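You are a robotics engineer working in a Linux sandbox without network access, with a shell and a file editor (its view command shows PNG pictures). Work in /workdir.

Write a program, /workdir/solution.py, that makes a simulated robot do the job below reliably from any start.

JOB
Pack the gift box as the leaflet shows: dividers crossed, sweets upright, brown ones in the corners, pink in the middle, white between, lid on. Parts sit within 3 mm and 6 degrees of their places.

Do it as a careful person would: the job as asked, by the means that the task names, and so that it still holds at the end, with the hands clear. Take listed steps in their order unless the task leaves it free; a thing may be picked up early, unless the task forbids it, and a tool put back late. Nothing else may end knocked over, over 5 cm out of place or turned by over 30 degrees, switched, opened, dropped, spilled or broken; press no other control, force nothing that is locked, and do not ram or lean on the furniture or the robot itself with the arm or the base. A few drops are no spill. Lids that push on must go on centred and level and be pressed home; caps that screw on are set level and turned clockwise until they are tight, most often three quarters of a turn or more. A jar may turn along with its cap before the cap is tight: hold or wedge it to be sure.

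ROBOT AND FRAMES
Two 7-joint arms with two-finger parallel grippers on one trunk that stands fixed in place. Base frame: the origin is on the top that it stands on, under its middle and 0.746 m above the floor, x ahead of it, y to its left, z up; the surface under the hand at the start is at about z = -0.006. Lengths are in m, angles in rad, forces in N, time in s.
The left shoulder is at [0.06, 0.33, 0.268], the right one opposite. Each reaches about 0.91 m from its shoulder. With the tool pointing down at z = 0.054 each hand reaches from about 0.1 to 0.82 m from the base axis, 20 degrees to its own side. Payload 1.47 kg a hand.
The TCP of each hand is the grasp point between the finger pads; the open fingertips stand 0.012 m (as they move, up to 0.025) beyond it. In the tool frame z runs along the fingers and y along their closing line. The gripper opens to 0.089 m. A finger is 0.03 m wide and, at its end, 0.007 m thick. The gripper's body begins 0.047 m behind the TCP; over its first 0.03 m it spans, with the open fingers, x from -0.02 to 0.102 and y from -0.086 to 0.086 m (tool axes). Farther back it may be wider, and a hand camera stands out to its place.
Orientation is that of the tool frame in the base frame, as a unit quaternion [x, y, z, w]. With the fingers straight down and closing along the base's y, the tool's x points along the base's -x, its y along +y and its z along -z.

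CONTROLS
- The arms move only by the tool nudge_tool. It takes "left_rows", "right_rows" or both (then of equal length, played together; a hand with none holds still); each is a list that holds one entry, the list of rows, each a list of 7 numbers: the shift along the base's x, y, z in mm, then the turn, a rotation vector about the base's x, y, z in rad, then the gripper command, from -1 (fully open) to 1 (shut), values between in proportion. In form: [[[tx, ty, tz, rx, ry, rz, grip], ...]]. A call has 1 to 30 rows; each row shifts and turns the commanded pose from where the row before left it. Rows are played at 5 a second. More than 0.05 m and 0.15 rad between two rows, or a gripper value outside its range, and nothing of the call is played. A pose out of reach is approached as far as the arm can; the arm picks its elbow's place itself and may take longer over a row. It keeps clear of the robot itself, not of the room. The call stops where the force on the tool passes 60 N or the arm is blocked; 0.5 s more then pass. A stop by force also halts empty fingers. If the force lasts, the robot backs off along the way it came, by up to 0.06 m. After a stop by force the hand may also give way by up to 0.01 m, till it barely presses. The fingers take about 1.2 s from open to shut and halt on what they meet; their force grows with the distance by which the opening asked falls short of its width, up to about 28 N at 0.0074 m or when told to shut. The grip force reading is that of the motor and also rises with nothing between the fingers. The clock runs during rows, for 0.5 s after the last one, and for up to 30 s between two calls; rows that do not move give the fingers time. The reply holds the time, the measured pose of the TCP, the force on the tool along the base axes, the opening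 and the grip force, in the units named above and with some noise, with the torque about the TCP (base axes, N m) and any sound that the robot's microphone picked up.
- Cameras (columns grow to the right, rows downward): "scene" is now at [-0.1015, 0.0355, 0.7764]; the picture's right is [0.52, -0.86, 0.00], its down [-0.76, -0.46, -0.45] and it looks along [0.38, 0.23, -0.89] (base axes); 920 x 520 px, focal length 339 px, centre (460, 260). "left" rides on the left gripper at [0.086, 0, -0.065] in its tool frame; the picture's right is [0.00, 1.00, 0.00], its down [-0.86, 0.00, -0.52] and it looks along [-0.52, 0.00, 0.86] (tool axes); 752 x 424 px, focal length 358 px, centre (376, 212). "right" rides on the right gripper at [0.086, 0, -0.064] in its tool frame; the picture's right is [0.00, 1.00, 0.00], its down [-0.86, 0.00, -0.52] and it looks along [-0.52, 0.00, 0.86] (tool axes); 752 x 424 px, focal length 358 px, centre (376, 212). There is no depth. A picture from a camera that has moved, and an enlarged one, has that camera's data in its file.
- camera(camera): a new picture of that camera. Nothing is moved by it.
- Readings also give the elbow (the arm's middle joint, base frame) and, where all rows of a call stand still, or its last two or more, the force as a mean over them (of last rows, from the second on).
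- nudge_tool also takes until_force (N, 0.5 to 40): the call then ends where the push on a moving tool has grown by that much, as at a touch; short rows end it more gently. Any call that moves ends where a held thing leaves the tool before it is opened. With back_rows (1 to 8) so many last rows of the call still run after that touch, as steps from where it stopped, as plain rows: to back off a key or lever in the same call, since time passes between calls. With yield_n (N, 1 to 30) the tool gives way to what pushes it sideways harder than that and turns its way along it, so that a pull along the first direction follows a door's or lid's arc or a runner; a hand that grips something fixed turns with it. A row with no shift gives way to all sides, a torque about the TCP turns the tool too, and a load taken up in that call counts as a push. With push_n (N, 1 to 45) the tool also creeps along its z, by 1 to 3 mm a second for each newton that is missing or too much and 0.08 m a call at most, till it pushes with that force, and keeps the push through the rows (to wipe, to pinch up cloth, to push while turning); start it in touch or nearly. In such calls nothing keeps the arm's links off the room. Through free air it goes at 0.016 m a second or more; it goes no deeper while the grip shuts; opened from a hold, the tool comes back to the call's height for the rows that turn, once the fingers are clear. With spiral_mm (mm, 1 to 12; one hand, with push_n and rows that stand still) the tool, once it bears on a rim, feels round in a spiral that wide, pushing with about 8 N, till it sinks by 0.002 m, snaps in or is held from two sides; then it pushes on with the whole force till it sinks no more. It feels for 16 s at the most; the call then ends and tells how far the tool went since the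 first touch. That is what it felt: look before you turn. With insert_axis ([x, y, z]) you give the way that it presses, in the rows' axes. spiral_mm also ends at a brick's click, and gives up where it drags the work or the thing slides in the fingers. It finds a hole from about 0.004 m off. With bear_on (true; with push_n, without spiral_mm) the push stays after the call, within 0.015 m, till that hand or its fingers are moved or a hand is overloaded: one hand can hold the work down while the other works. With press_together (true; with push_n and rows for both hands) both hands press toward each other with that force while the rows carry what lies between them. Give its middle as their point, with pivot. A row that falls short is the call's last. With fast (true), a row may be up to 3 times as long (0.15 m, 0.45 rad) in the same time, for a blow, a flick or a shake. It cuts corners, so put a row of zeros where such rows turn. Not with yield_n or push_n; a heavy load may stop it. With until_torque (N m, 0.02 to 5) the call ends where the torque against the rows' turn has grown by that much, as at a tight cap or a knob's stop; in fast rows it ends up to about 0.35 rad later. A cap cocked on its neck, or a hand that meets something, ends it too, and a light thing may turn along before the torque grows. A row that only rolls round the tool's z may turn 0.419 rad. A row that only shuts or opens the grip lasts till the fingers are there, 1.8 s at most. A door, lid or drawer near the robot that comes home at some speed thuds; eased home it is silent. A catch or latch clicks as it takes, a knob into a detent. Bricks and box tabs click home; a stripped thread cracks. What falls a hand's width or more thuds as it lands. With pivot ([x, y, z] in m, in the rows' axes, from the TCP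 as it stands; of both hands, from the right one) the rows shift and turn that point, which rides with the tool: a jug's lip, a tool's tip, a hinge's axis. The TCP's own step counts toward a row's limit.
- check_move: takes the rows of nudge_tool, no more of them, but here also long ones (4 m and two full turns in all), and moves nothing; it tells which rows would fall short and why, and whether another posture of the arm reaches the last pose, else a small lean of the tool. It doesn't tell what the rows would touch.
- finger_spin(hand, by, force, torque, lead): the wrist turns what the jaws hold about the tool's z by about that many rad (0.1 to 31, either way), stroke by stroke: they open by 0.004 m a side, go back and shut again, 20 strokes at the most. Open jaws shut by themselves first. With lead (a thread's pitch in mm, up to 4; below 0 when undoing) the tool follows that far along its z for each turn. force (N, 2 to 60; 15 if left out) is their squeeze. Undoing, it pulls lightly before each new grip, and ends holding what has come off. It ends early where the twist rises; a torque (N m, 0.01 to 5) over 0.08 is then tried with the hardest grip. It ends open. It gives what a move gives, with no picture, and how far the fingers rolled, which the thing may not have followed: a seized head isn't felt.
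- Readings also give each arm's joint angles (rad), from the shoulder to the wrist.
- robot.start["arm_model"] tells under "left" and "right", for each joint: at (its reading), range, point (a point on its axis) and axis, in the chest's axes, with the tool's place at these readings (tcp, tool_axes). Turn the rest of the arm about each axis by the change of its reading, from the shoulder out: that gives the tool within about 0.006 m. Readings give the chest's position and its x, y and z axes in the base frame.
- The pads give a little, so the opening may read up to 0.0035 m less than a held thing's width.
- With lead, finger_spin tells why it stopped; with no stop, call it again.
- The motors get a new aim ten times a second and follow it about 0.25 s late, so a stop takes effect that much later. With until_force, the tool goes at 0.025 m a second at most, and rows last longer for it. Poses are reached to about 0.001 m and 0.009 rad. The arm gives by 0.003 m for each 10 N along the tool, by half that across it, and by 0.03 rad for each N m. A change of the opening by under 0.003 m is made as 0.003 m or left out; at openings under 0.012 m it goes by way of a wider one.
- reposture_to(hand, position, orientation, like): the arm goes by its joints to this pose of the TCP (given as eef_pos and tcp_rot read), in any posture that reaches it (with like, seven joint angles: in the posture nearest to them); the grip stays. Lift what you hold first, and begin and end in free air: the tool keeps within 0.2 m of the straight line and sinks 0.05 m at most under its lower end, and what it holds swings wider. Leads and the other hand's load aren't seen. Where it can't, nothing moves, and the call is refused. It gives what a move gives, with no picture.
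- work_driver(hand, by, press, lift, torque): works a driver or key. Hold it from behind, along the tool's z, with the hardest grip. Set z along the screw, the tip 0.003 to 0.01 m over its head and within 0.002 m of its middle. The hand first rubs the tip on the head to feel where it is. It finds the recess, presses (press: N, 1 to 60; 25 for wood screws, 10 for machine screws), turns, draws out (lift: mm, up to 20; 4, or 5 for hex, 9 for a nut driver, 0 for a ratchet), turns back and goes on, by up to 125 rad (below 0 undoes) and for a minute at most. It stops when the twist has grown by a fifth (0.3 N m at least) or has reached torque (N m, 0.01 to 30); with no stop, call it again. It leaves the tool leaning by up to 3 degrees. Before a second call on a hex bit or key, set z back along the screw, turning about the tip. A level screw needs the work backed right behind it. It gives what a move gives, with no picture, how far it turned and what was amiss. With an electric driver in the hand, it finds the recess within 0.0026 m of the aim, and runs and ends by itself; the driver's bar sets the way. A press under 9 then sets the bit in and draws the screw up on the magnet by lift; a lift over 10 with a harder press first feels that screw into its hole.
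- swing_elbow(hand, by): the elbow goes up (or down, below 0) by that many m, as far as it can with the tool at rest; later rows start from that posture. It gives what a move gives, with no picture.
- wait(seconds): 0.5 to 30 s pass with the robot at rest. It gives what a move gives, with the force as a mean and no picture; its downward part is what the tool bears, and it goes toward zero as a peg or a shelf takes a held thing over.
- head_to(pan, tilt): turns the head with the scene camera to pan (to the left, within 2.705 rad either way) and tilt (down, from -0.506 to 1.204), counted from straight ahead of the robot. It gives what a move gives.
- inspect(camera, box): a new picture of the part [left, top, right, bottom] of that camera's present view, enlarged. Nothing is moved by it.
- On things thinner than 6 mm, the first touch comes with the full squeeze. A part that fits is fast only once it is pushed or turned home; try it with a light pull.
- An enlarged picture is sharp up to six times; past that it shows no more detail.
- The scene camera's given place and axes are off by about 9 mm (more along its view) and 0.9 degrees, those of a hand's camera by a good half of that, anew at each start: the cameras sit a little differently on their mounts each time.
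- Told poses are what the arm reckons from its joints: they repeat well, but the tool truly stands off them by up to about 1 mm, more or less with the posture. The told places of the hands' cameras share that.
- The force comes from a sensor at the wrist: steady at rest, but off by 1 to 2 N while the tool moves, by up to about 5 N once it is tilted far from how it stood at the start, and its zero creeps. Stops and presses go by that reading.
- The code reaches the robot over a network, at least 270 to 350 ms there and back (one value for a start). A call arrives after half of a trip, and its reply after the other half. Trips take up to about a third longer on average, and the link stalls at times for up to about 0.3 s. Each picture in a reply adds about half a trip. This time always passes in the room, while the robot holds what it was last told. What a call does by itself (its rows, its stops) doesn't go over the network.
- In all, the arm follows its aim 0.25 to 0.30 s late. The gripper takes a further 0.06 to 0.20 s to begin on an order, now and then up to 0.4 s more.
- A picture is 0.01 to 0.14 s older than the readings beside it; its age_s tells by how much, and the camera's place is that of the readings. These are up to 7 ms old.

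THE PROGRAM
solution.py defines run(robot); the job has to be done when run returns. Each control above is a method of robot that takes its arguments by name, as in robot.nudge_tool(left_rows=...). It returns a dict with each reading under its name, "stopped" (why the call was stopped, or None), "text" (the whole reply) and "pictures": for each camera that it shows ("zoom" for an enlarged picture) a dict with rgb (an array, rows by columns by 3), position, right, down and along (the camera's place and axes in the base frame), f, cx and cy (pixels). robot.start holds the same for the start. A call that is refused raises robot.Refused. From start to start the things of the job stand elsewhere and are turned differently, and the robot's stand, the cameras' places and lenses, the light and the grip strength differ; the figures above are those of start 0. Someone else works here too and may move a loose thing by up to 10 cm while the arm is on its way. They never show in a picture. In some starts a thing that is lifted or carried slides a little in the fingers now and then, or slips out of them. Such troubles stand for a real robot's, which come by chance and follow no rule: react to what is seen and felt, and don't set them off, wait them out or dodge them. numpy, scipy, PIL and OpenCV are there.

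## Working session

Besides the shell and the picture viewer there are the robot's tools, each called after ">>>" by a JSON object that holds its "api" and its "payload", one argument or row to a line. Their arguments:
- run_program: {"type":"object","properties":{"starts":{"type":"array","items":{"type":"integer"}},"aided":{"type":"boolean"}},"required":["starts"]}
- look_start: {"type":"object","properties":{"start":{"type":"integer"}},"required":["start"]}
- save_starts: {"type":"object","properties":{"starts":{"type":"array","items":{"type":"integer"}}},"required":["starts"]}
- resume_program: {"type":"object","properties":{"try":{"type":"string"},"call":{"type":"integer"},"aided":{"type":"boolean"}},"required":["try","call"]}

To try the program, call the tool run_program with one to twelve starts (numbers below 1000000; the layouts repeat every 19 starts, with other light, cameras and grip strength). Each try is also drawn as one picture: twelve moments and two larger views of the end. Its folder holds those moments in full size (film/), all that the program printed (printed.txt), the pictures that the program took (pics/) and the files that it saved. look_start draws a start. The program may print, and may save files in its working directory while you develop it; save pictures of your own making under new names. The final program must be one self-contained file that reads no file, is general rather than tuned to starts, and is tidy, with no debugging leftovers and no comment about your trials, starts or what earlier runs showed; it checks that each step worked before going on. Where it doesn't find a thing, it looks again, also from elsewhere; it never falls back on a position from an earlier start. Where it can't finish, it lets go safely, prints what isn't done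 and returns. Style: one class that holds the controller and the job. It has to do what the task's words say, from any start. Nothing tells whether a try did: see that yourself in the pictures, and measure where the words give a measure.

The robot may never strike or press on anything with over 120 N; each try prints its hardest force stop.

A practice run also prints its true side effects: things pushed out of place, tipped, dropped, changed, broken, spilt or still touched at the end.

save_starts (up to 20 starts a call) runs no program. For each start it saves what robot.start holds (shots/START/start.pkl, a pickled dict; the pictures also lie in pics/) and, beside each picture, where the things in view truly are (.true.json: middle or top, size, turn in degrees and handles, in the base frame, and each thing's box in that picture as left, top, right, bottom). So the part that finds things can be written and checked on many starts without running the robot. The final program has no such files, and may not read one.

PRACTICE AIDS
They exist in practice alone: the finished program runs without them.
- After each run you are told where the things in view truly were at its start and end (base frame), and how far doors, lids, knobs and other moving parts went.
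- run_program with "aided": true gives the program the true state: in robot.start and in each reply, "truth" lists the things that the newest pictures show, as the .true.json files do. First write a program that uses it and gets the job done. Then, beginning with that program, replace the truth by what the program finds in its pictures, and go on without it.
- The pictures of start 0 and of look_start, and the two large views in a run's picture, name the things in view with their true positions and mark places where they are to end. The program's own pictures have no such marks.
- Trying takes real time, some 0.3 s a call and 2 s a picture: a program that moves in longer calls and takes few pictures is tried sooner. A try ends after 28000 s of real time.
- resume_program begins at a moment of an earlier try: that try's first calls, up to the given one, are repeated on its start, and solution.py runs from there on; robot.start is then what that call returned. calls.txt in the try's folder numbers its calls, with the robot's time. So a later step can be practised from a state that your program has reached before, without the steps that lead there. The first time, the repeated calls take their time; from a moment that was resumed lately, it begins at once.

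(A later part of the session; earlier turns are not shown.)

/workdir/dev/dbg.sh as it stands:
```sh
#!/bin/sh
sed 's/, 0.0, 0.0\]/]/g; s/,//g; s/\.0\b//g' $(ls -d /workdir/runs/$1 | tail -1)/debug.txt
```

>>> {"api": "run_program", "payload": {
  "starts": [16,2,52,14,70,4,28,32,0,3,5,6],
  "aided": true
}}

```text
start 16: the program ran to its end; ended at 1216 s after 613 calls; force stops 0; side effects: none; picture: runs/061_start16/film.png
truly, at the start (base frame, m): gift box middle [0.265, 0.151, 0.012], turned -82.0 degrees; gold divider middle [0.157, 0.318, 0.009], turned -66.0 degrees; gold divider middle [0.198, 0.337, 0.009], turned -66.0 degrees; gold divider middle [0.239, 0.355, 0.009], turned -66.0 degrees; gold divider middle [0.28, 0.374, 0.009], turned -66.0 degrees; chocolate sweet middle [0.218, -0.052, 0.012], turned 122.0 degrees; chocolate sweet middle [0.194, -0.111, 0.012], turned 169.0 degrees; chocolate sweet middle [0.169, -0.17, 0.012], turned -144.0 degrees; chocolate sweet middle [0.277, -0.077, 0.012], turned -97.0 degrees; coconut sweet middle [0.253, -0.136, 0.012], turned -50.0 degrees; coconut sweet middle [0.228, -0.195, 0.012], turned -3.0 degrees; coconut sweet middle [0.336, -0.101, 0.012], turned 44.0 degrees; coconut sweet middle [0.312, -0.16, 0.012], turned 91.0 degrees; strawberry sweet middle [0.287, -0.219, 0.012], turned 138.0 degrees; gift box lid middle [0.143, 0.551, 0.013], turned 85.0 degrees; leaflet middle [0.508, 0.122, 0.125], turned -83.0 degrees
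truly, at the end (base frame, m): gift box middle [0.265, 0.152, 0.012], turned -81.0 degrees; gold divider middle [0.242, 0.149, 0.007], turned -81.0 degrees; gold divider middle [0.289, 0.156, 0.007], turned -81.0 degrees; gold divider middle [0.262, 0.176, 0.007], turned 9.0 degrees; gold divider middle [0.269, 0.128, 0.007], turned 9.0 degrees; chocolate sweet middle [0.211, 0.192, 0.012], turned 116.0 degrees; chocolate sweet middle [0.306, 0.206, 0.012], turned -141.0 degrees; chocolate sweet middle [0.225, 0.098, 0.012], turned -121.0 degrees; chocolate sweet middle [0.319, 0.112, 0.012], turned -108.0 degrees; coconut sweet middle [0.257, 0.199, 0.012], turned -129.0 degrees; coconut sweet middle [0.273, 0.105, 0.012], turned 89.0 degrees; coconut sweet middle [0.313, 0.159, 0.012], turned 54.0 degrees; coconut sweet middle [0.218, 0.146, 0.012], turned 100.0 degrees; strawberry sweet middle [0.266, 0.152, 0.012], turned 145.0 degrees; gift box lid middle [0.143, 0.551, 0.013], turned 85.0 degrees; slotted board middle [0.219, 0.346, 0.0], turned -66.0 degrees
RESULT trouble put_lid [] call 472 it does not stand in its cell
RESULT trouble pack_sweet [(1, 1)] call 486 the fingers met something
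RESULT trouble pack_sweet [(1, 1)] call 503 the fingers met something
RESULT trouble pack_sweet [(1, 1)] call 524 the fingers met something
RESULT trouble pack_sweet [(1, 1)] call 547 the fingers met something
RESULT trouble pack_sweet [(1, 1)] call 565 the fingers met something
RESULT trouble pack_sweet [(1, 1)] call 589 the fingers met something
RESULT trouble pack_sweet [(1, 1)] call 610 the fingers met something
Not done: brown sweet (1, 1) (the fingers met something)

start 2: the program ran to its end; ended at 2100 s after 1162 calls; force stops 0; side effects: none; picture: runs/061_start2/film.png
truly, at the start (base frame, m): gift box middle [0.273, 0.125, 0.015], turned -86.0 degrees; gold divider middle [0.183, 0.309, 0.012], turned -78.0 degrees; gold divider middle [0.227, 0.318, 0.012], turned -78.0 degrees; gold divider middle [0.271, 0.328, 0.012], turned -78.0 degrees; gold divider middle [0.315, 0.338, 0.012], turned -78.0 degrees; chocolate sweet middle [0.229, -0.139, 0.015], turned -176.0 degrees; chocolate sweet middle [0.269, -0.189, 0.015], turned -129.0 degrees; chocolate sweet middle [0.31, -0.238, 0.015], turned -82.0 degrees; chocolate sweet middle [0.278, -0.099, 0.015], turned -35.0 degrees; coconut sweet middle [0.319, -0.148, 0.015], turned 12.0 degrees; coconut sweet middle [0.359, -0.198, 0.015], turned 59.0 degrees; coconut sweet middle [0.328, -0.058, 0.015], turned 106.0 degrees; coconut sweet middle [0.368, -0.108, 0.015], turned 153.0 degrees; strawberry sweet middle [0.409, -0.157, 0.015], turned -160.0 degrees; gift box lid middle [0.114, 0.485, 0.016], turned -2.0 degrees; steel sweet tray middle [0.319, -0.148, -0.001], turned -51.0 degrees
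truly, at the end (base frame, m): gift box middle [0.267, 0.121, 0.015], turned -83.0 degrees; gold divider middle [0.243, 0.118, 0.01], turned -83.0 degrees; gold divider middle [0.291, 0.124, 0.01], turned -83.0 degrees; gold divider middle [0.27, 0.097, 0.01], turned 7.0 degrees; chocolate sweet middle [0.226, 0.067, 0.015], turned -59.0 degrees; chocolate sweet middle [0.322, 0.079, 0.015], turned -73.0 degrees; coconut sweet middle [0.273, 0.074, 0.015], turned -39.0 degrees; coconut sweet middle [0.314, 0.126, 0.015], turned 96.0 degrees; coconut sweet middle [0.22, 0.115, 0.015], turned 161.0 degrees; strawberry sweet middle [0.267, 0.119, 0.015], turned -118.0 degrees; gift box lid middle [0.266, 0.122, 0.04], turned -173.0 degrees; spiked wheel middle [0.356, -0.876, 0.002], turned -16.0 degrees; slotted board middle [0.249, 0.324, 0.003], turned -78.0 degrees
RESULT trouble pack_divider [1] call 89 the fingers met something
RESULT trouble pack_divider [1] call 121 the fingers met something
RESULT trouble pack_sweet [(0, 0)] call 345 it does not stay in the middle of its cell
RESULT trouble pack_sweet [(0, 1)] call 528 it does not stay in the middle of its cell
RESULT trouble put_lid [] call 1023 the hand did not get where it should

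start 52: the program ran to its end; ended at 957 s after 479 calls; force stops 0; side effects: none; picture: runs/061_start52/film.png
truly, at the start (base frame, m): 
truly, at the end (base frame, m): gift box middle [0.338, -0.009, 0.013], turned -94.0 degrees; gold divider middle [0.314, -0.008, 0.008], turned -94.0 degrees; gold divider middle [0.362, -0.011, 0.008], turned -94.0 degrees; gold divider middle [0.339, 0.015, 0.008], turned -4.0 degrees; gold divider middle [0.337, -0.033, 0.008], turned -4.0 degrees; chocolate sweet middle [0.294, 0.042, 0.012], turned 103.0 degrees; chocolate sweet middle [0.381, -0.06, 0.012], turned 149.0 degrees; chocolate sweet middle [0.287, -0.052, 0.012], turned -103.0 degrees; chocolate sweet middle [0.388, 0.035, 0.012], turned -59.0 degrees; coconut sweet middle [0.334, -0.057, 0.012], turned -22.0 degrees; coconut sweet middle [0.34, 0.039, 0.012], turned -10.0 degrees; coconut sweet middle [0.387, -0.013, 0.012], turned 72.0 degrees; coconut sweet middle [0.291, -0.006, 0.012], turned 114.0 degrees; strawberry sweet middle [0.338, -0.008, 0.012], turned -168.0 degrees; gift box lid middle [0.337, -0.009, 0.037], turned 176.0 degrees; spiked wheel middle [0.24, -0.994, 0.0], turned -27.0 degrees

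start 14: the program ran to its end; ended at 1379 s after 705 calls; force stops 0; side effects: none; picture: runs/061_start14/film.png
truly, at the start (base frame, m): 
truly, at the end (base frame, m): gift box middle [0.341, -0.01, 0.013], turned -95.0 degrees; gold divider middle [0.317, -0.008, 0.008], turned -95.0 degrees; gold divider middle [0.365, -0.012, 0.008], turned -95.0 degrees; gold divider middle [0.343, 0.014, 0.008], turned -5.0 degrees; gold divider middle [0.339, -0.034, 0.008], turned -5.0 degrees; chocolate sweet middle [0.385, -0.061, 0.012], turned 67.0 degrees; chocolate sweet middle [0.392, 0.033, 0.012], turned 176.0 degrees; chocolate sweet middle [0.297, 0.042, 0.012], turned -162.0 degrees; chocolate sweet middle [0.289, -0.053, 0.012], turned -88.0 degrees; coconut sweet middle [0.336, -0.058, 0.012], turned -57.0 degrees; coconut sweet middle [0.292, -0.006, 0.012], turned 21.0 degrees; coconut sweet middle [0.345, 0.037, 0.012], turned 38.0 degrees; coconut sweet middle [0.389, -0.013, 0.012], turned 105.0 degrees; strawberry sweet middle [0.342, -0.008, 0.012], turned -54.0 degrees; gift box lid middle [0.34, -0.009, 0.037], turned 175.0 degrees; spiked wheel middle [0.24, -0.994, 0.0], turned -27.0 degrees
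RESULT trouble pack_sweet [(0, 0)] call 163 it slipped out of the fingers

start 70: the program ran to its end; ended at 2118 s after 1085 calls; force stops 0; side effects: none; picture: runs/061_start70/film.png
truly, at the start (base frame, m): 
truly, at the end (base frame, m): gift box middle [0.343, -0.066, 0.015], turned 96.0 degrees; gold divider middle [0.32, -0.068, 0.01], turned -84.0 degrees; gold divider middle [0.367, -0.063, 0.01], turned -84.0 degrees; gold divider middle [0.341, -0.042, 0.01], turned 6.0 degrees; gold divider middle [0.346, -0.089, 0.01], turned 6.0 degrees; chocolate sweet middle [0.29, -0.024, 0.015], turned 145.0 degrees; chocolate sweet middle [0.385, -0.013, 0.015], turned -113.0 degrees; chocolate sweet middle [0.305, -0.116, 0.015], turned -92.0 degrees; chocolate sweet middle [0.395, -0.108, 0.015], turned -77.0 degrees; coconut sweet middle [0.295, -0.069, 0.015], turned 19.0 degrees; coconut sweet middle [0.35, -0.116, 0.015], turned -26.0 degrees; coconut sweet middle [0.339, -0.018, 0.015], turned 22.0 degrees; coconut sweet middle [0.391, -0.061, 0.015], turned 160.0 degrees; strawberry sweet middle [0.343, -0.067, 0.014], turned 6.0 degrees; gift box lid middle [0.234, 0.38, 0.016], turned -86.0 degrees; decoration block middle [0.162, 1.031, 0.011], turned -85.0 degrees
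RESULT trouble calibrate ['right'] call 16 the views of the box do not agree
RESULT trouble pack_sweet [(0, 0)] call 175 it slipped out of the fingers
RESULT trouble pack_sweet [(0, 0)] call 196 it slipped out of the fingers
RESULT trouble pack_sweet [(0, 0)] call 310 it does not stand in its cell
RESULT trouble pack_sweet [(-1, -1)] call 952 it does not stay in the middle of its cell
RESULT trouble pack_sweet [(-1, -1)] call 979 it slipped out of the fingers
RESULT trouble pack_sweet [(-1, -1)] call 1000 the fingers met something
RESULT trouble pack_sweet [(-1, -1)] call 1018 the fingers met something
RESULT trouble pack_sweet [(-1, -1)] call 1033 the fingers met something
RESULT trouble pack_sweet [(-1, -1)] call 1051 the fingers met something
RESULT trouble pack_sweet [(-1, -1)] call 1067 the fingers met something
RESULT trouble pack_sweet [(-1, -1)] call 1082 the fingers met something
Not done: brown sweet (-1, -1) (the fingers met something)

start 4: the program ran to its end; ended at 1556 s after 826 calls; force stops 0; side effects: none; picture: runs/061_start4/film.png
truly, at the start (base frame, m): gift box middle [0.355, 0.027, 0.011], turned -81.0 degrees; gold divider middle [0.211, 0.264, 0.008], turned -105.0 degrees; gold divider middle [0.255, 0.252, 0.008], turned -105.0 degrees; gold divider middle [0.298, 0.24, 0.008], turned -105.0 degrees; gold divider middle [0.341, 0.228, 0.008], turned -105.0 degrees; chocolate sweet middle [0.206, -0.134, 0.011], turned 146.0 degrees; chocolate sweet middle [0.207, -0.198, 0.011], turned -167.0 degrees; chocolate sweet middle [0.208, -0.262, 0.011], turned -120.0 degrees; chocolate sweet middle [0.27, -0.134, 0.011], turned -73.0 degrees; coconut sweet middle [0.271, -0.198, 0.011], turned -26.0 degrees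; coconut sweet middle [0.272, -0.262, 0.011], turned 21.0 degrees; coconut sweet middle [0.334, -0.133, 0.011], turned 68.0 degrees; coconut sweet middle [0.335, -0.197, 0.011], turned 115.0 degrees; strawberry sweet middle [0.336, -0.261, 0.011], turned 162.0 degrees; gift box lid middle [0.374, 0.439, 0.011], turned -89.0 degrees; leaflet middle [0.592, -0.012, 0.124], turned -96.0 degrees
truly, at the end (base frame, m): gift box middle [0.355, 0.027, 0.011], turned -81.0 degrees; gold divider middle [0.332, 0.023, 0.006], turned -81.0 degrees; gold divider middle [0.379, 0.031, 0.006], turned -81.0 degrees; gold divider middle [0.352, 0.05, 0.006], turned -171.0 degrees; gold divider middle [0.359, 0.003, 0.006], turned -171.0 degrees; chocolate sweet middle [0.316, -0.027, 0.011], turned 155.0 degrees; chocolate sweet middle [0.397, 0.081, 0.011], turned -110.0 degrees; chocolate sweet middle [0.3, 0.067, 0.011], turned -39.0 degrees; chocolate sweet middle [0.412, -0.013, 0.011], turned -111.0 degrees; coconut sweet middle [0.308, 0.019, 0.011], turned 21.0 degrees; coconut sweet middle [0.362, -0.02, 0.011], turned -8.0 degrees; coconut sweet middle [0.349, 0.075, 0.011], turned 53.0 degrees; coconut sweet middle [0.403, 0.033, 0.011], turned 150.0 degrees; strawberry sweet middle [0.354, 0.027, 0.011], turned -153.0 degrees; gift box lid middle [0.354, 0.028, 0.035], turned -171.0 degrees; spiked wheel middle [0.347, -0.949, -0.002], turned -21.0 degrees
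RESULT trouble pack_divider [2] call 109 it is not in the fingers
RESULT trouble pack_sweet [(1, 1)] call 399 it is not where it was seen
RESULT trouble pack_sweet [(-1, 1)] call 556 it slipped out of the fingers
RESULT trouble pack_sweet [(-1, -1)] call 744 it slipped out of the fingers

start 28: the program ran to its end; ended at 942 s after 481 calls; force stops 0; side effects: none; picture: runs/061_start28/film.png
truly, at the start (base frame, m): 
truly, at the end (base frame, m): gift box middle [0.306, 0.019, 0.013], turned -75.0 degrees; gold divider middle [0.283, 0.012, 0.008], turned -75.0 degrees; gold divider middle [0.329, 0.025, 0.008], turned -75.0 degrees; gold divider middle [0.299, 0.042, 0.008], turned -165.0 degrees; gold divider middle [0.312, -0.004, 0.008], turned -165.0 degrees; chocolate sweet middle [0.246, 0.053, 0.013], turned 105.0 degrees; chocolate sweet middle [0.34, 0.077, 0.013], turned -117.0 degrees; chocolate sweet middle [0.273, -0.04, 0.013], turned -133.0 degrees; chocolate sweet middle [0.365, -0.014, 0.013], turned -85.0 degrees; coconut sweet middle [0.26, 0.006, 0.013], turned 6.0 degrees; coconut sweet middle [0.319, -0.027, 0.013], turned -6.0 degrees; coconut sweet middle [0.352, 0.032, 0.013], turned 100.0 degrees; coconut sweet middle [0.295, 0.065, 0.013], turned 85.0 degrees; strawberry sweet middle [0.306, 0.019, 0.013], turned -166.0 degrees; gift box lid middle [0.305, 0.018, 0.038], turned 15.0 degrees; spiked wheel middle [0.309, -0.961, 0.0], turned -23.0 degrees

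start 32: the program ran to its end; ended at 1094 s after 569 calls; force stops 0; side effects: none; picture: runs/061_start32/film.png
truly, at the start (base frame, m): 
truly, at the end (base frame, m): gift box middle [0.388, -0.037, 0.015], turned 96.0 degrees; gold divider middle [0.364, -0.039, 0.01], turned -84.0 degrees; gold divider middle [0.412, -0.034, 0.01], turned -84.0 degrees; gold divider middle [0.385, -0.013, 0.01], turned 6.0 degrees; gold divider middle [0.391, -0.06, 0.01], turned 6.0 degrees; chocolate sweet middle [0.442, -0.079, 0.015], turned 142.0 degrees; chocolate sweet middle [0.345, -0.089, 0.015], turned -140.0 degrees; chocolate sweet middle [0.431, 0.016, 0.015], turned -56.0 degrees; chocolate sweet middle [0.335, 0.005, 0.015], turned -82.0 degrees; coconut sweet middle [0.435, -0.032, 0.015], turned 28.0 degrees; coconut sweet middle [0.394, -0.085, 0.015], turned -28.0 degrees; coconut sweet middle [0.383, 0.009, 0.015], turned 51.0 degrees; coconut sweet middle [0.341, -0.041, 0.015], turned 161.0 degrees; strawberry sweet middle [0.389, -0.037, 0.015], turned 111.0 degrees; gift box lid middle [0.387, -0.036, 0.04], turned 6.0 degrees
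RESULT trouble pack_sweet [(1, 0)] call 219 the fingers met something
RESULT trouble put_lid [] call 527 it slipped out of the fingers

start 0: the program ran to its end; ended at 938 s after 493 calls; force stops 0; side effects: none; picture: runs/061_start0/film.png
truly, at the start (base frame, m): gift box middle [0.38, 0.161, 0.014], turned -93.0 degrees; gold divider middle [0.285, 0.313, 0.011], turned -55.0 degrees; gold divider middle [0.322, 0.339, 0.011], turned -55.0 degrees; gold divider middle [0.359, 0.365, 0.011], turned -55.0 degrees; gold divider middle [0.395, 0.391, 0.011], turned -55.0 degrees; chocolate sweet middle [0.15, -0.044, 0.014], turned 161.0 degrees; chocolate sweet middle [0.167, -0.105, 0.014], turned -152.0 degrees; chocolate sweet middle [0.185, -0.167, 0.014], turned -105.0 degrees; chocolate sweet middle [0.211, -0.026, 0.014], turned -58.0 degrees; coconut sweet middle [0.229, -0.088, 0.014], turned -11.0 degrees; coconut sweet middle [0.246, -0.15, 0.014], turned 36.0 degrees; coconut sweet middle [0.273, -0.009, 0.014], turned 83.0 degrees; coconut sweet middle [0.29, -0.071, 0.014], turned 130.0 degrees; strawberry sweet middle [0.308, -0.132, 0.014], turned 177.0 degrees; gift box lid middle [0.291, 0.576, 0.015], turned 93.0 degrees; leaflet middle [0.602, 0.008, 0.127], turned -83.0 degrees
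truly, at the end (base frame, m): gift box middle [0.386, 0.159, 0.014], turned -94.0 degrees; gold divider middle [0.362, 0.161, 0.009], turned -94.0 degrees; gold divider middle [0.41, 0.157, 0.009], turned -94.0 degrees; gold divider middle [0.388, 0.183, 0.009], turned -3.0 degrees; gold divider middle [0.385, 0.135, 0.009], turned -4.0 degrees; chocolate sweet middle [0.437, 0.203, 0.014], turned -155.0 degrees; chocolate sweet middle [0.336, 0.115, 0.014], turned -141.0 degrees; chocolate sweet middle [0.342, 0.21, 0.014], turned -154.0 degrees; chocolate sweet middle [0.432, 0.109, 0.014], turned -46.0 degrees; coconut sweet middle [0.435, 0.156, 0.014], turned -18.0 degrees; coconut sweet middle [0.384, 0.111, 0.014], turned -53.0 degrees; coconut sweet middle [0.338, 0.163, 0.014], turned 78.0 degrees; coconut sweet middle [0.389, 0.207, 0.014], turned -144.0 degrees; strawberry sweet middle [0.386, 0.16, 0.014], turned 172.0 degrees; gift box lid middle [0.386, 0.159, 0.039], turned 176.0 degrees; spiked wheel middle [0.32, -0.868, 0.001], turned -22.0 degrees

start 3: the program ran to its end; ended at 885 s after 450 calls; force stops 0; side effects: none; picture: runs/061_start3/film.png
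truly, at the start (base frame, m): 
truly, at the end (base frame, m): gift box middle [0.366, 0.001, 0.018], turned 101.0 degrees; gold divider middle [0.342, -0.004, 0.013], turned -79.0 degrees; gold divider middle [0.389, 0.005, 0.013], turned -79.0 degrees; gold divider middle [0.361, 0.024, 0.013], turned -169.0 degrees; gold divider middle [0.37, -0.022, 0.013], turned -169.0 degrees; chocolate sweet middle [0.31, 0.04, 0.018], turned 131.0 degrees; chocolate sweet middle [0.404, 0.056, 0.018], turned -121.0 degrees; chocolate sweet middle [0.328, -0.054, 0.018], turned -102.0 degrees; chocolate sweet middle [0.421, -0.038, 0.018], turned -87.0 degrees; coconut sweet middle [0.318, -0.008, 0.018], turned -27.0 degrees; coconut sweet middle [0.357, 0.048, 0.018], turned -10.0 degrees; coconut sweet middle [0.413, 0.011, 0.018], turned 68.0 degrees; coconut sweet middle [0.376, -0.047, 0.018], turned 87.0 degrees; strawberry sweet middle [0.366, 0.0, 0.018], turned 103.0 degrees; gift box lid middle [0.366, 0.001, 0.043], turned -79.0 degrees; birthday candle middle [0.211, 0.987, 0.043], turned -84.0 degrees

start 5: the program ran to its end; ended at 1123 s after 612 calls; force stops 0; side effects: none; picture: runs/061_start5/film.png
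truly, at the start (base frame, m): gift box middle [0.308, 0.05, 0.019], turned -94.0 degrees; gold divider middle [0.34, 0.218, 0.016], turned -70.0 degrees; gold divider middle [0.382, 0.233, 0.016], turned -70.0 degrees; gold divider middle [0.424, 0.249, 0.016], turned -70.0 degrees; gold divider middle [0.466, 0.264, 0.016], turned -70.0 degrees; chocolate sweet middle [0.199, -0.195, 0.019], turned 159.0 degrees; chocolate sweet middle [0.215, -0.257, 0.019], turned -154.0 degrees; chocolate sweet middle [0.23, -0.319, 0.019], turned -107.0 degrees; chocolate sweet middle [0.261, -0.179, 0.019], turned -60.0 degrees; coconut sweet middle [0.277, -0.241, 0.019], turned -13.0 degrees; coconut sweet middle [0.292, -0.303, 0.019], turned 34.0 degrees; coconut sweet middle [0.323, -0.164, 0.019], turned 81.0 degrees; coconut sweet middle [0.339, -0.226, 0.019], turned 128.0 degrees; strawberry sweet middle [0.354, -0.288, 0.019], turned 175.0 degrees; gift box lid middle [0.463, 0.485, 0.02], turned -20.0 degrees; leaflet middle [0.578, -0.094, 0.132], turned -89.0 degrees
truly, at the end (base frame, m): gift box middle [0.309, 0.05, 0.019], turned -94.0 degrees; gold divider middle [0.285, 0.052, 0.014], turned -94.0 degrees; gold divider middle [0.333, 0.049, 0.014], turned -94.0 degrees; gold divider middle [0.31, 0.074, 0.014], turned -4.0 degrees; gold divider middle [0.307, 0.027, 0.014], turned -4.0 degrees; chocolate sweet middle [0.36, 0.094, 0.019], turned -161.0 degrees; chocolate sweet middle [0.265, 0.102, 0.019], turned -174.0 degrees; chocolate sweet middle [0.353, 0.0, 0.019], turned -64.0 degrees; chocolate sweet middle [0.258, 0.005, 0.019], turned -58.0 degrees; coconut sweet middle [0.305, 0.003, 0.019], turned -19.0 degrees; coconut sweet middle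 [0.26, 0.054, 0.019], turned 61.0 degrees; coconut sweet middle [0.355, 0.047, 0.019], turned 105.0 degrees; coconut sweet middle [0.313, 0.098, 0.019], turned 126.0 degrees; strawberry sweet middle [0.308, 0.052, 0.019], turned -160.0 degrees; gift box lid middle [0.309, 0.052, 0.044], turned -4.0 degrees; spiked wheel middle [0.196, -0.952, 0.006], turned -27.0 degrees
RESULT trouble pack_divider [3] call 139 it is not in the fingers

start 6: the program ran to its end; ended at 1319 s after 700 calls; force stops 0; side effects: none; picture: runs/061_start6/film.png
truly, at the start (base frame, m): gift box middle [0.271, 0.011, 0.019], turned -106.0 degrees; gold divider middle [0.191, 0.21, 0.016], turned -93.0 degrees; gold divider middle [0.236, 0.208, 0.016], turned -93.0 degrees; gold divider middle [0.281, 0.205, 0.016], turned -93.0 degrees; gold divider middle [0.326, 0.202, 0.016], turned -93.0 degrees; chocolate sweet middle [0.19, -0.175, 0.019], turned 148.0 degrees; chocolate sweet middle [0.194, -0.239, 0.019], turned -165.0 degrees; chocolate sweet middle [0.197, -0.303, 0.019], turned -118.0 degrees; chocolate sweet middle [0.254, -0.172, 0.019], turned -71.0 degrees; coconut sweet middle [0.258, -0.235, 0.019], turned -24.0 degrees; coconut sweet middle [0.261, -0.299, 0.019], turned 23.0 degrees; coconut sweet middle [0.318, -0.168, 0.019], turned 70.0 degrees; coconut sweet middle [0.322, -0.232, 0.019], turned 117.0 degrees; strawberry sweet middle [0.325, -0.296, 0.019], turned 164.0 degrees; gift box lid middle [0.325, 0.459, 0.02], turned -175.0 degrees; leaflet middle [0.553, -0.078, 0.132], turned -83.0 degrees
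truly, at the end (base frame, m): gift box middle [0.272, 0.011, 0.019], turned -106.0 degrees; gold divider middle [0.249, 0.018, 0.014], turned -106.0 degrees; gold divider middle [0.295, 0.004, 0.014], turned -107.0 degrees; gold divider middle [0.279, 0.034, 0.014], turned -16.0 degrees; gold divider middle [0.265, -0.012, 0.014], turned -16.0 degrees; chocolate sweet middle [0.239, 0.07, 0.019], turned 86.0 degrees; chocolate sweet middle [0.331, 0.043, 0.019], turned 133.0 degrees; chocolate sweet middle [0.21, -0.023, 0.019], turned -149.0 degrees; chocolate sweet middle [0.304, -0.049, 0.019], turned -135.0 degrees; coconut sweet middle [0.286, 0.057, 0.019], turned -43.0 degrees; coconut sweet middle [0.318, -0.002, 0.019], turned 32.0 degrees; coconut sweet middle [0.226, 0.026, 0.019], turned 89.0 degrees; coconut sweet middle [0.258, -0.037, 0.019], turned 101.0 degrees; strawberry sweet middle [0.273, 0.012, 0.019], turned 179.0 degrees; gift box lid middle [0.272, 0.012, 0.044], turned -106.0 degrees; birthday candle middle [0.199, 0.986, 0.044], turned -86.0 degrees
RESULT trouble pack_sweet [(0, -1)] call 321 it is not where it was seen
```

```bash
cd /workdir; for s in 16 2 52 14 70 4 28 32 0 3 5 6; do echo -n "$s: "; dev/dbg.sh 061_start$s | grep TRUTH | tail -2 | head -1 | cut -c10-260; done; dev/dbg.sh 061_start16 | grep -v -E '^    (settle)' | awk '/>> put_lid/{p=1} p' | head -60
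```

```text
16: divi 1 z4; divi 0.4 z4; divi 0.8 z4 t180; divi 0.4 z4 t180; choc 0.9 z4; choc 1.4 z4; choc 0.9 z4; choc 0.9 z4; coco 0.6 z4; coco 0.6 z4; coco 0.8 z4; coco 1.6 z4; stra 1 z4
2: divi 0.8 z4; divi 1.2 z4; divi 0.9 z4 t180; divi 0.8 z4 t180; choc 0.5 z4; choc 0.9 z4; choc 0.9 z4; choc 1.5 z4; coco 2 z4; coco 1.1 z4; coco 0.9 z4; coco 1.1 z4; stra 1 z4
52: divi 0.3 z4; divi 0.7 z4; divi 0.7 z4 t180; divi 0.7 z4 t180; choc 0.6 z4; choc 1.6 z4; choc 1.6 z4; choc 1.3 z4; coco 1.1 z4; coco 1.4 z4; coco 1.3 z4; coco 0.9 z4; stra 1 z4
14: divi 0.1 z4; divi 0.1 z4; divi 0.1 z4 t180; divi 0.1 z4 t180; choc 1.2 z4; choc 1.9 z4; choc 0.4 z4; choc 0.6 z4; coco 0.8 z4; coco 1.2 z4; coco 0.8 z4; coco 1.2 z4; stra 2.2 z4
70: divi 0.2 z4; divi 0.2 z4; divi 0.2 z4 t180; divi 1.2 z4 t180; choc 0.5 z4; choc 0.9 z4; choc 4.5 z4; choc 1.5 z4; coco 3.2 z4; coco 2.6 z4; coco 0.9 z4; coco 1.1 z4; stra 1 z3 t1
4: divi 1 z4; divi 0.4 z4; divi 0.8 z4 t180; divi 0.4 z4 t180; choc 1.3 z4; choc 1.4 z4; choc 0.1 z4; choc 2.1 z4; coco 0.6 z4; coco 0.7 z4; coco 1.6 z4; coco 1.6 z4; stra 1 z4
28: divi 0.6 z4; divi 1 z4; divi 0.6 z4 t180; divi 0.4 z4 t180; choc 2.5 z4; choc 1.2 z4; choc 0.4 z4; choc 1.1 z4; coco 1.2 z4; coco 0.8 z4; coco 1.2 z4; coco 2.4 z4; stra 1 z4
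32: divi 0.5 z4; divi 0.5 z4; divi 1 z4 t180; divi 0.5 z4 t180; choc 0.4 z4; choc 0.8 z4; choc 0.8 z4; choc 1.4 z4; coco 1.7 z4; coco 1.6 z4; coco 2.7 z4; coco 0.7 z4; stra 1 z4
0: divi 0.3 z4; divi 0.7 z4; divi 0.3 z4 t180; divi 1.2 z4 t180; choc 0.6 z4; choc 1.3 z4; choc 0.6 z4; choc 1.9 z4; coco 1.2 z4; coco 1.4 z4; coco 0.7 z4; coco 0.4 z4; stra 1 z4
3: divi 0.7 z4; divi 0.6 z4; divi 0.7 z4 t180; divi 0.7 z4 t180; choc 1.6 z4; choc 0.3 z4; choc 1.6 z4; choc 1.1 z4; coco 0.2 z4; coco 1.2 z4; coco 1.2 z4; coco 1.2 z4; stra 1.4 z4
5: divi 0.3 z4; divi 0.7 z4; divi 0.3 z4 t180; divi 0.3 z4 t180; choc 0.6 z4; choc 0.9 z4; choc 1.3 z4; choc 0.5 z4; coco 0.9 z4; coco 1.2 z4; coco 1.9 z4; coco 2.7 z4; stra 1.4 z4
6: divi 0.6 z4; divi 0.4 z4; divi 1.1 z4 t180; divi 0.4 z4 t180; choc 0.4 z4; choc 1 z4; choc 2.8 z4; choc 1.1 z4; coco 0.8 z4; coco 0.3 z4; coco 1.8 z4; coco 2 z4; stra 1.4 z4
>> put_lid [] call 464 t 885.6
>> check_sweets [] call 464 t 885.6
   look 85 call 466 left look_at
    fit measure_box BOX [265.6 152.3 -7.5 8.8] d [-0.1 -0 0.1 0] 0.79
>> centre_sweet [(-1 -1)] call 466 t 888.6
    fit measure_box BOX [265.6 152.3 -7.5 8.8] d [-0 0 0.1 -0] 0.79
    fit offset brown [-49 -47.8 20.6 -135] d [-1 0.2 0 0] 0.93
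>> centre_sweet [(-1 0)] call 466 t 888.6
    fit measure_box BOX [265.6 152.3 -7.5 8.8] d [0 -0 0.1 0] 0.79
    fit offset white [-48.2 0.7 20.6 180] d [-0.2 0.7 0 0] 1
>> centre_sweet [(-1 1)] call 466 t 888.6
    fit measure_box BOX [265.6 152.3 -7.5 8.8] d [-0 -0 0.1 -0] 0.79
    fit offset brown [-47.8 48.3 20.6 135] d [0.2 0.3 0 0] 0.67
>> centre_sweet [(0 -1)] call 466 t 888.6
    fit measure_box BOX [265.6 152.3 -7.5 8.8] d [-0 0 0.1 0] 0.79
    fit offset white [0.5 -47.5 20.6 -90] d [0.5 0.5 0 0] 1
>> centre_sweet [(0 0)] call 466 t 888.6
    fit measure_box BOX [265.6 152.3 -7.5 8.8] d [0 -0 0.1 0] 0.79
    fit offset pink [0.5 -0.4 20.6 0] d [0.5 -0.4 0 0] 1
>> centre_sweet [(0 1)] call 466 t 888.6
    fit measure_box BOX [265.6 152.3 -7.5 8.8] d [0 0 0.1 -0] 0.79
    fit offset white [-1.2 48.4 20.6 90] d [-1.2 0.4 0 0] 0.95
>> centre_sweet [(1 -1)] call 466 t 888.6
    fit measure_box BOX [265.6 152.3 -7.5 8.8] d [-0 -0 0.1 0] 0.79
    fit offset brown [48.1 -47.4 20.6 -45] d [0.1 0.6 0 0] 0.82
>> centre_sweet [(1 0)] call 466 t 888.6
    fit measure_box BOX [265.6 152.3 -7.5 8.8] d [0 0 0.1 -0] 0.79
    fit offset white [49 -0.4 20.6 0] d [1 -0.4 0 0] 1
>> centre_sweet [(1 1)] call 466 t 888.6
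    fit measure_box BOX [265.6 152.3 -7.5 8.8] d [-0 -0 0.1 -0] 0.79
    fit offset brown [49.1 48.5 20.6 45] d [1.1 0.5 0 0] 0.5
   look 86 call 468 left look_at
   look 87 call 469 left examine
   look 88 call 471 left look_at
   look 89 call 472 left examine
  examined ('brown' [305.9 205.8 13.4 -122.1 43.5 0] 0.58 8) ('choc' [0.306 0.206 0.012] 0)
RESULT trouble put_lid [] call 472 it does not stand in its cell
>> recover [] call 472 t 897.2
   TRUTH divi 0.8 z4; divi 0.4 z4; divi 0.4 z4 t180; divi 0.4 z4 t180; choc 0.9 z4; choc 1.4 z4; choc 1.4 z4; choc 0.9 z4; coco 1.5 z4; coco 0.6 z4; coco 0.8 z4; coco 0.8 z4; stra 0 z4
>> pack_sweet [(1 1)] call 472 t 897.2
>> check_sweets [] call 472 t 897.2
   look 90 call 474 left look_at
    fit measure_box BOX [265.4 152.2 -7.5 8.8] d [-0.2 -0.1 0 -0] 0.8
>> stand_up [] call 474 t 901.9
   look 91 call 476 left look_at
   look 92 call 477 left examine
   look 93 call 479 left look_at
   look 94 call 480 left examine
  examined ('brown' [305.9 206.2 14.6 0] 0.59 8) ('choc' [0.306 0.206 0.012] 0)
>> free_spot [] call 480 t 909.4
   look 95 call 482 left look_at
>> shift_sweet [] call 482 t 914.7
  plan left [305.9 206.2 14.6 45] [-5 0 5.1 0] [-144.1 -303.3 20.9 -8.8]
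>> take [] call 484 t 919.8
   touch call 486 [0.2 -0.1 12] [0 -0.6 1.2] [0.12 0.06 0]
RESULT trouble pack_sweet [(1 1)] call 486 the fingers met something
>> recover [] call 486 t 924.2
   TRUTH divi 0.8 z4; divi 0.4 z4; divi 0.4 z4 t180; divi 0.4 z4 t180; choc 0.9 z4; choc 1.4 z4; choc 1.4 z4; choc 0.9 z4; coco 1.5 z4; coco 0.6 z4; coco 0.8 z4; coco 0.8 z4; stra 0 z4
>> pack_sweet [(1 1)] call 487 t 926.1
>> check_sweets [] call 487 t 926.1
```

```bash
cd /workdir && cat dev/show.py dev/lg.py; python dev/show.py 061_start16 85 86 87 89
```

```text
# show.py RUN idx... : montage of looks by log index (half size with -h)
import sys,glob,cv2,numpy as np
a=sys.argv[1:]; half='-h' in a; a=[x for x in a if x!='-h']
d=sorted(glob.glob('runs/'+a[0]))[-1]
fs=[f for f in sorted(glob.glob(d+'/pics/*.png'),key=lambda f:int(f.split('/')[-1].split('_')[0])) if '/000_' not in f]
ims=[]
for i in a[1:]:
    im=cv2.resize(cv2.imread(fs[int(i)]),(500,282) if half else (752,424),interpolation=cv2.INTER_AREA); cv2.putText(im,i,(4,16),0,.5,(0,255,255),1); ims.append(im)
n=3 if half else min(2,len(ims))
while len(ims)%n: ims.append(ims[0]*0)
cv2.imwrite('pics/m.png',np.vstack([np.hstack(ims[i:i+n]) for i in range(0,len(ims),n)]))
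import pickle,glob,json,sys,time
from vision import *
import vision
from tv import overlay,err
np.set_printoptions(precision=2,suppress=True,linewidth=200)
def P(p): return None if p is None else np.r_[p[:3]*1000,np.degrees(p[3:])].round(1).tolist()
class Run:
    def __init__(s,pat):
        s.d=sorted(glob.glob('runs/'+pat))[-1]; s.log=pickle.load(open(s.d+'/log.pkl','rb'))
        s.fs=[f for f in sorted(glob.glob(s.d+'/pics/*.png'),key=lambda f:int(f.split('/')[-1].split('_')[0])) if '/000_' not in f][-len(s.log):]
    def pic(s,i):
        j=json.load(open(s.fs[i][:-3]+'json')); j['rgb']=cv2.imread(s.fs[i])[...,::-1]; return j
    def view(s,i):
        e=s.log[i]; l=e['lens']; v=make_view(s.pic(i),np.zeros(7) if l is None else l)
        if l is not None: hide_fingers(v,e['hand'],e['opening'])
        return v
def runs(pat): return [Run(d[5:]) for d in sorted(glob.glob('runs/'+pat)) if glob.glob(d+'/log.pkl')]
```

View /workdir/pics/m.png

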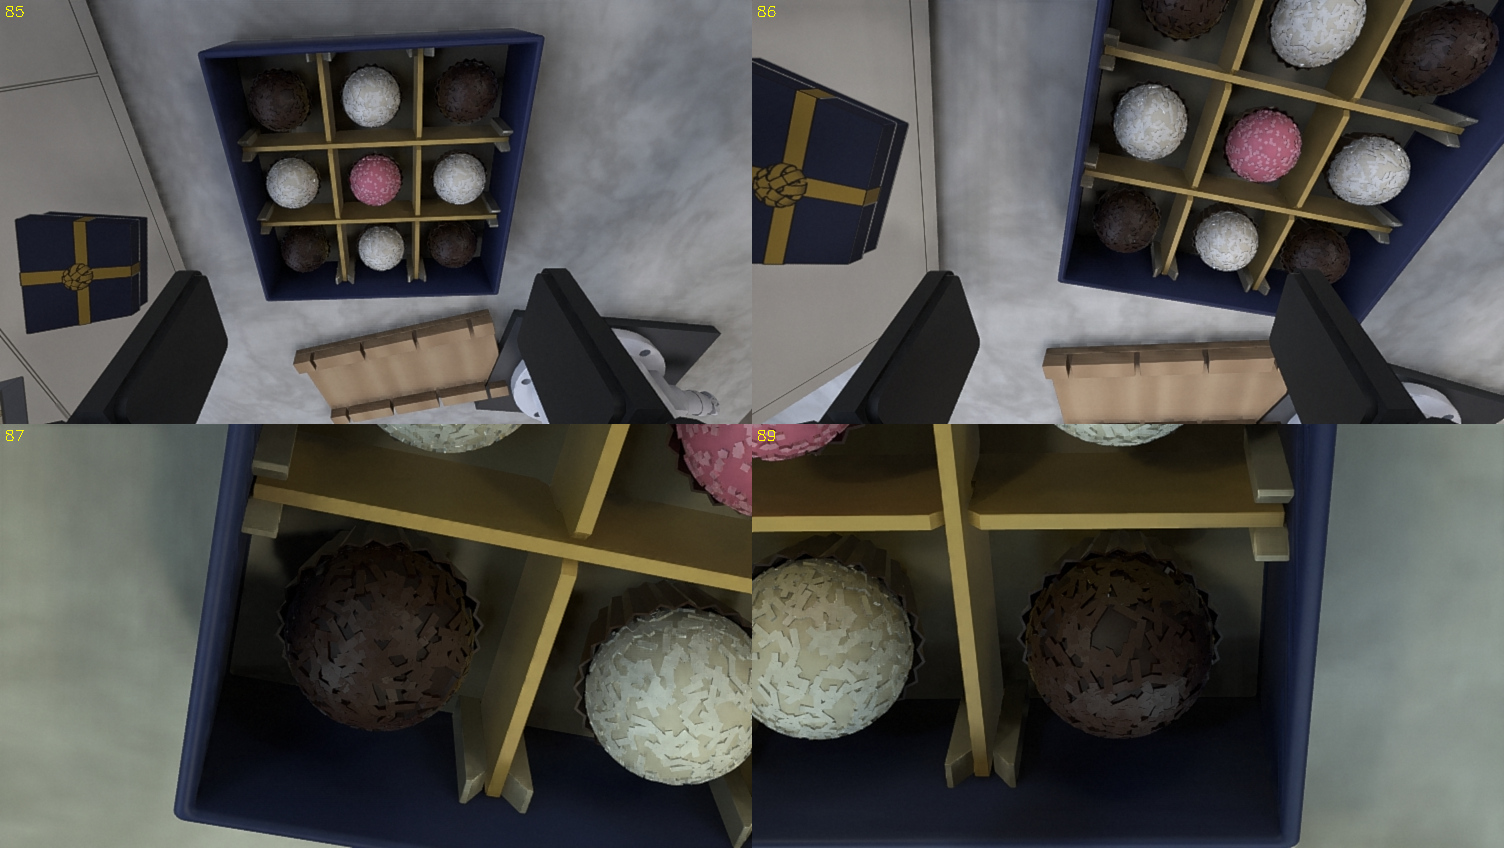

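```bash
cd /workdir && dev/dbg.sh 061_start70 | grep -v -E '^    (settle)|measure_box|^   look' | awk '/>> pack_sweet \[\(0 0/{p=1} p' | cut -c1-220 | head -150 | grep -v -E '>> (take|line_up|recover|free)'
```

```text
>> pack_sweet [(0 0)] call 154 t 336.4
  plan right [465.5 -302.2 16.1 60] [-0 0 -2.1 0] [0 0 20.6 0]
  plan right [455.4 -320.2 16.1 60] [-0 0 -2.1 0] [0 0 20.6 0]
    jaw 26 -> 28.5/5.2
   STOPPED call 174 stopped in row 3 (right hand): the held thing left the tool; the commanded pose is now the measured one
RESULT trouble pack_sweet [(0 0)] call 175 it slipped out of the fingers
    jaw 44 -> 44/0.1
   TRUTH divi 0.2 z4; divi 0.2 z4; divi 0.9 z4 t180; divi 0.2 z4 t180
>> pack_sweet [(0 0)] call 176 t 386.1
>> check_sweets [] call 176 t 386.1
>> stand_up [] call 178 t 388.8
  examined ('brown' [339.6 -111.6 17.7 -122.3 146.4 0] 0.45 4) ('stra' [0.339 -0.11 0.015] 147)
>> shift_sweet [] call 186 t 402.6
  plan right [339.6 -111.6 17.7 90] [-5 0 4.7 0] [83.2 -262.8 20.9 83.2 49.8 0]
    jaw 27 -> 28.5/2.3
    jaw 24 -> 26.7/6.9
   STOPPED call 195 stopped in row 4 (right hand): the held thing left the tool; the commanded pose is now the measured one
RESULT trouble pack_sweet [(0 0)] call 196 it slipped out of the fingers
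    jaw 44 -> 44/0.1
   TRUTH divi 0.2 z4 t1; divi 0.2 z4; divi 0.8 z4 t180; divi 0.2 z4 t180; stra 10.5 z-4 t147
>> pack_sweet [(0 0)] call 198 t 427.2
>> check_sweets [] call 198 t 427.2
>> stand_up [] call 200 t 432.9
  examined ('brown' [339.9 -112.4 17.4 -122.3 146.4 0] 0.48 5) ('stra' [0.34 -0.111 0.014] 149)
>> shift_sweet [] call 208 t 446.4
  plan right [339.9 -112.4 17.4 90] [-5 0 4.9 0] [84.7 -262.4 20.9 83.4 49.8 0]
    jaw 27 -> 28.5/3.6
    jaw 24 -> 27.2/7.3
   touch call 220 [0.5 0.3 7.4] [0 0.2 0.6] [0.08 0.03 0.01]
    jaw 44 -> 43.5/0.1
  examined ('pink' [456.9 -322.8 13.3 -108.3 98.7 0] 0.58 5) ('stra' [0.458 -0.322 0.014] 102)
>> shift_sweet [] call 228 t 489.8
  plan right [456.9 -322.8 13.3 30] [0 0 -5.5 0] [84.7 -262.4 20.9 38.4 49.8 -0]
    jaw 27 -> 30.7/8.1
   touch call 240 [-0.5 -0 4.9] [0.2 0.4 1.5] [0.02 0.01 0.01]
    jaw 44 -> 43.5/0.1
  examined ('pink' [456.7 -323.3 12.6 -91.3 80.6 0] 0.5 6) ('stra' [0.456 -0.322 0.015] 73)
>> shift_sweet [] call 248 t 539.4
  plan right [456.7 -323.3 12.6 105] [-11 0 -5.5 0] [84.7 -262.4 20.9 83.4 49.8 0]
    jaw 27 -> 28.8/3.2
    jaw 24 -> 28/7.5
   touch call 259 [-0 -0.5 7] [-0.2 0.9 1] [0 0.04 -0.01]
    jaw 44 -> 44/0
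  examined ('pink' [456.3 -306 17 0] 0.48 5) ('stra' [0.457 -0.306 0.015] 1)
>> stand_up [] call 270 t 592.2
  examined ('pink' [458.4 -306.9 14.3 0] 0.29 6) ('stra' [0.457 -0.306 0.015] 1)
  plan right [458.4 -306.9 14.3 330] [-0 0 -2.1 0] [0 0 20.6 0]
  plan right [457.8 -306.5 14.3 330] [-0 0 -2.1 0] [0 0 20.6 0]
    jaw 26 -> 29.3/7.4
    fit measure_held pink [1.7 -0.8 2 0] d [1.5 -0.8 0 0] 0.76
    fit measure_held pink [1.8 -0.9 2 0] d [0 -0 0 0] 0.74
    jaw 36 -> 36.5/0
    jaw 26.5 -> 26.5/0.1
    jaw 32 -> 32.5/0.1
>> centre_sweet [(0 0)] call 304 t 649.2
    fit offset pink [-2.4 1.6 20.6 0] d [-2.4 1.6 0 0] 0.98
  examined ('pink' [340.3 -68 15.8 160.6 55.1 0] 0.5 2) ('stra' [0.339 -0.067 0.015] 1)
RESULT trouble pack_sweet [(0 0)] call 310 it does not stand in its cell
   TRUTH divi 1.2 z4; divi 1 z4; divi 1 z4 t180; divi 0.5 z4 t180; stra 3.2 z4 t1
>> pack_sweet [(0 0)] call 310 t 658.8
>> check_sweets [] call 310 t 658.8
>> stand_up [] call 312 t 663.9
  examined ('pink' [338.6 -66.9 17 0] 0.5 3) ('stra' [0.339 -0.067 0.015] 1)
>> shift_sweet [] call 320 t 677.5
  plan right [338.6 -66.9 17 0] [0 0 5.3 0] [88.5 -249.3 19.1 38.4]
    jaw 27 -> 27.2/0.1
    jaw 24 -> 24/0
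    jaw 21 -> 22.7/3.5
    jaw 18 -> 22.5/9.1
   touch call 337 [0.7 -0.8 7.5] [0.2 0.1 0.8] [0.01 0.05 0.01]
    jaw 44 -> 43.5/0
  examined ('pink' [458.4 -307.3 16.9 0] 0.49 7) ('stra' [0.459 -0.307 0.015] 1)
>> stand_up [] call 345 t 736
  examined None ('choc' [0.375 -0.202 0.015] 0)
>> stand_up [] call 351 t 745.7
  examined None ('coco' [0.439 -0.194 0.015] 0)
>> stand_up [] call 360 t 765.3
  examined ('pink' [460.1 -304.3 9.6 -154.5 46.2 0] 0.24 6) ('stra' [0.459 -0.307 0.015] 1)
>> shift_sweet [] call 368 t 782.2
  plan right [460.1 -304.3 9.6 45] [-5 0 -5.5 0] [88.5 -249.3 19.1 38.4 44.5 0]
    jaw 27 -> 29.5/3.6
    jaw 24 -> 27.5/8.3
   touch call 382 [0 0.3 3.5] [0.1 0 0.9] [-0.01 0.04 0]
    jaw 44 -> 43.5/0.1
  examined ('pink' [465.1 -287.2 15.6 36.9 107.3 0] 0.42 7) ('stra' [0.466 -0.288 0.014] 103)
>> shift_sweet [] call 390 t 832.2
  plan right [465.1 -287.2 15.6 285] [0 0 -5.5 0] [88.5 -249.3 19.1 -51.6 49.8 0]
    jaw 27 -> 30.5/7.8
   touch call 401 [0.3 -0.2 7.9] [0.5 -0.7 -0.2] [0.07 0.09 -0.02]
    jaw 44 -> 43.5/0
  examined ('pink' [462.2 -301.9 15.3 69.4 105.3 0] 0.38 7) ('stra' [0.463 -0.304 0.014] 103)
>> shift_sweet [] call 409 t 872.2
  plan right [462.2 -301.9 15.3 270] [-5 0 -5.5 0] [88.5 -249.3 19.1 -96.6 49.8 0]
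    jaw 27 -> 29.5/3.7
    jaw 24 -> 28.5/9.8
   touch call 421 [0.2 -0.6 9.8] [0.1 -1.1 0.2] [0.08 0.05 0.01]
    jaw 44 -> 44/0
  examined ('pink' [455.6 -301.3 15.6 50.9 67.4 0] 0.32 7) ('stra' [0.456 -0.302 0.014] 74)
>> shift_sweet [] call 429 t 912.9
  plan right [455.6 -301.3 15.6 255] [-5 0 -5.5 0] [88.5 -249.3 19.1 -96.6 49.8 0]
    jaw 27 -> 27.5/2.2
    jaw 24 -> 26.7/5.5
   touch call 441 [0.4 -0 9.7] [0.5 -0.9 0.2] [0.06 0.07 0.03]
    jaw 44 -> 44.5/0.1
  examined ('pink' [452.9 -313.2 15.7 0] 0.39 7) ('stra' [0.453 -0.312 0.014] 1)
  plan right [452.9 -313.2 15.7 330] [-0 0 -2.1 0] [0 0 20.6 0]
  plan right [455.2 -313.6 15.7 330] [-0 0 -2.1 0] [0 0 20.6 0]
    jaw 26 -> 28/5.4
    fit measure_held pink [-1.8 1.6 2 0] d [-1.8 1.6 0 0] 0.64
    fit measure_held pink [-1 2.1 2 0] d [0.8 0.5 0 0] 0.56
    jaw 36 -> 36.5/0.1
    jaw 26.5 -> 26.5/0.3
    jaw 32 -> 31.5/0
>> centre_sweet [(0 0)] call 472 t 991.3
    fit offset pink [-0.6 -3 20.6 0] d [-0.6 -3 0 0] 0.82
  examined ('pink' [341.3 -71.9 15.8 0] 0.44 2) ('stra' [0.341 -0.071 0.014] 1)
  plan right [342.3 -67.9 15.8 -13.6] [-0 0 6.6 0] [0 0 20.6 -20.1]
>> draw_to_middle [(0 0)] call 479 t 1000.8
    fit offset pink [-0.5 -2.7 20.6 0] d [-0.5 -2.7 0 0] 0.67
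    jaw 26 -> 26/0.2
    jaw 37 -> 37.2/0
    fit offset pink [-2 -2.7 20.6 0] d [-2 -2.7 0 0] 0.73
    jaw 26 -> 26/0
    jaw 37 -> 37.2/0
    fit offset pink [-0.7 -1.2 20.6 0] d [-0.7 -1.2 0 0] 0.72
   TRUTH divi 1.2 z4; divi 1 z4; divi 1 z4 t180; divi 0.5 z4 t180; stra 1 z3 t1
>> pack_sweet [(0 1)] call 506 t 1046.9
>> stand_up [] call 509 t 1055.8
```

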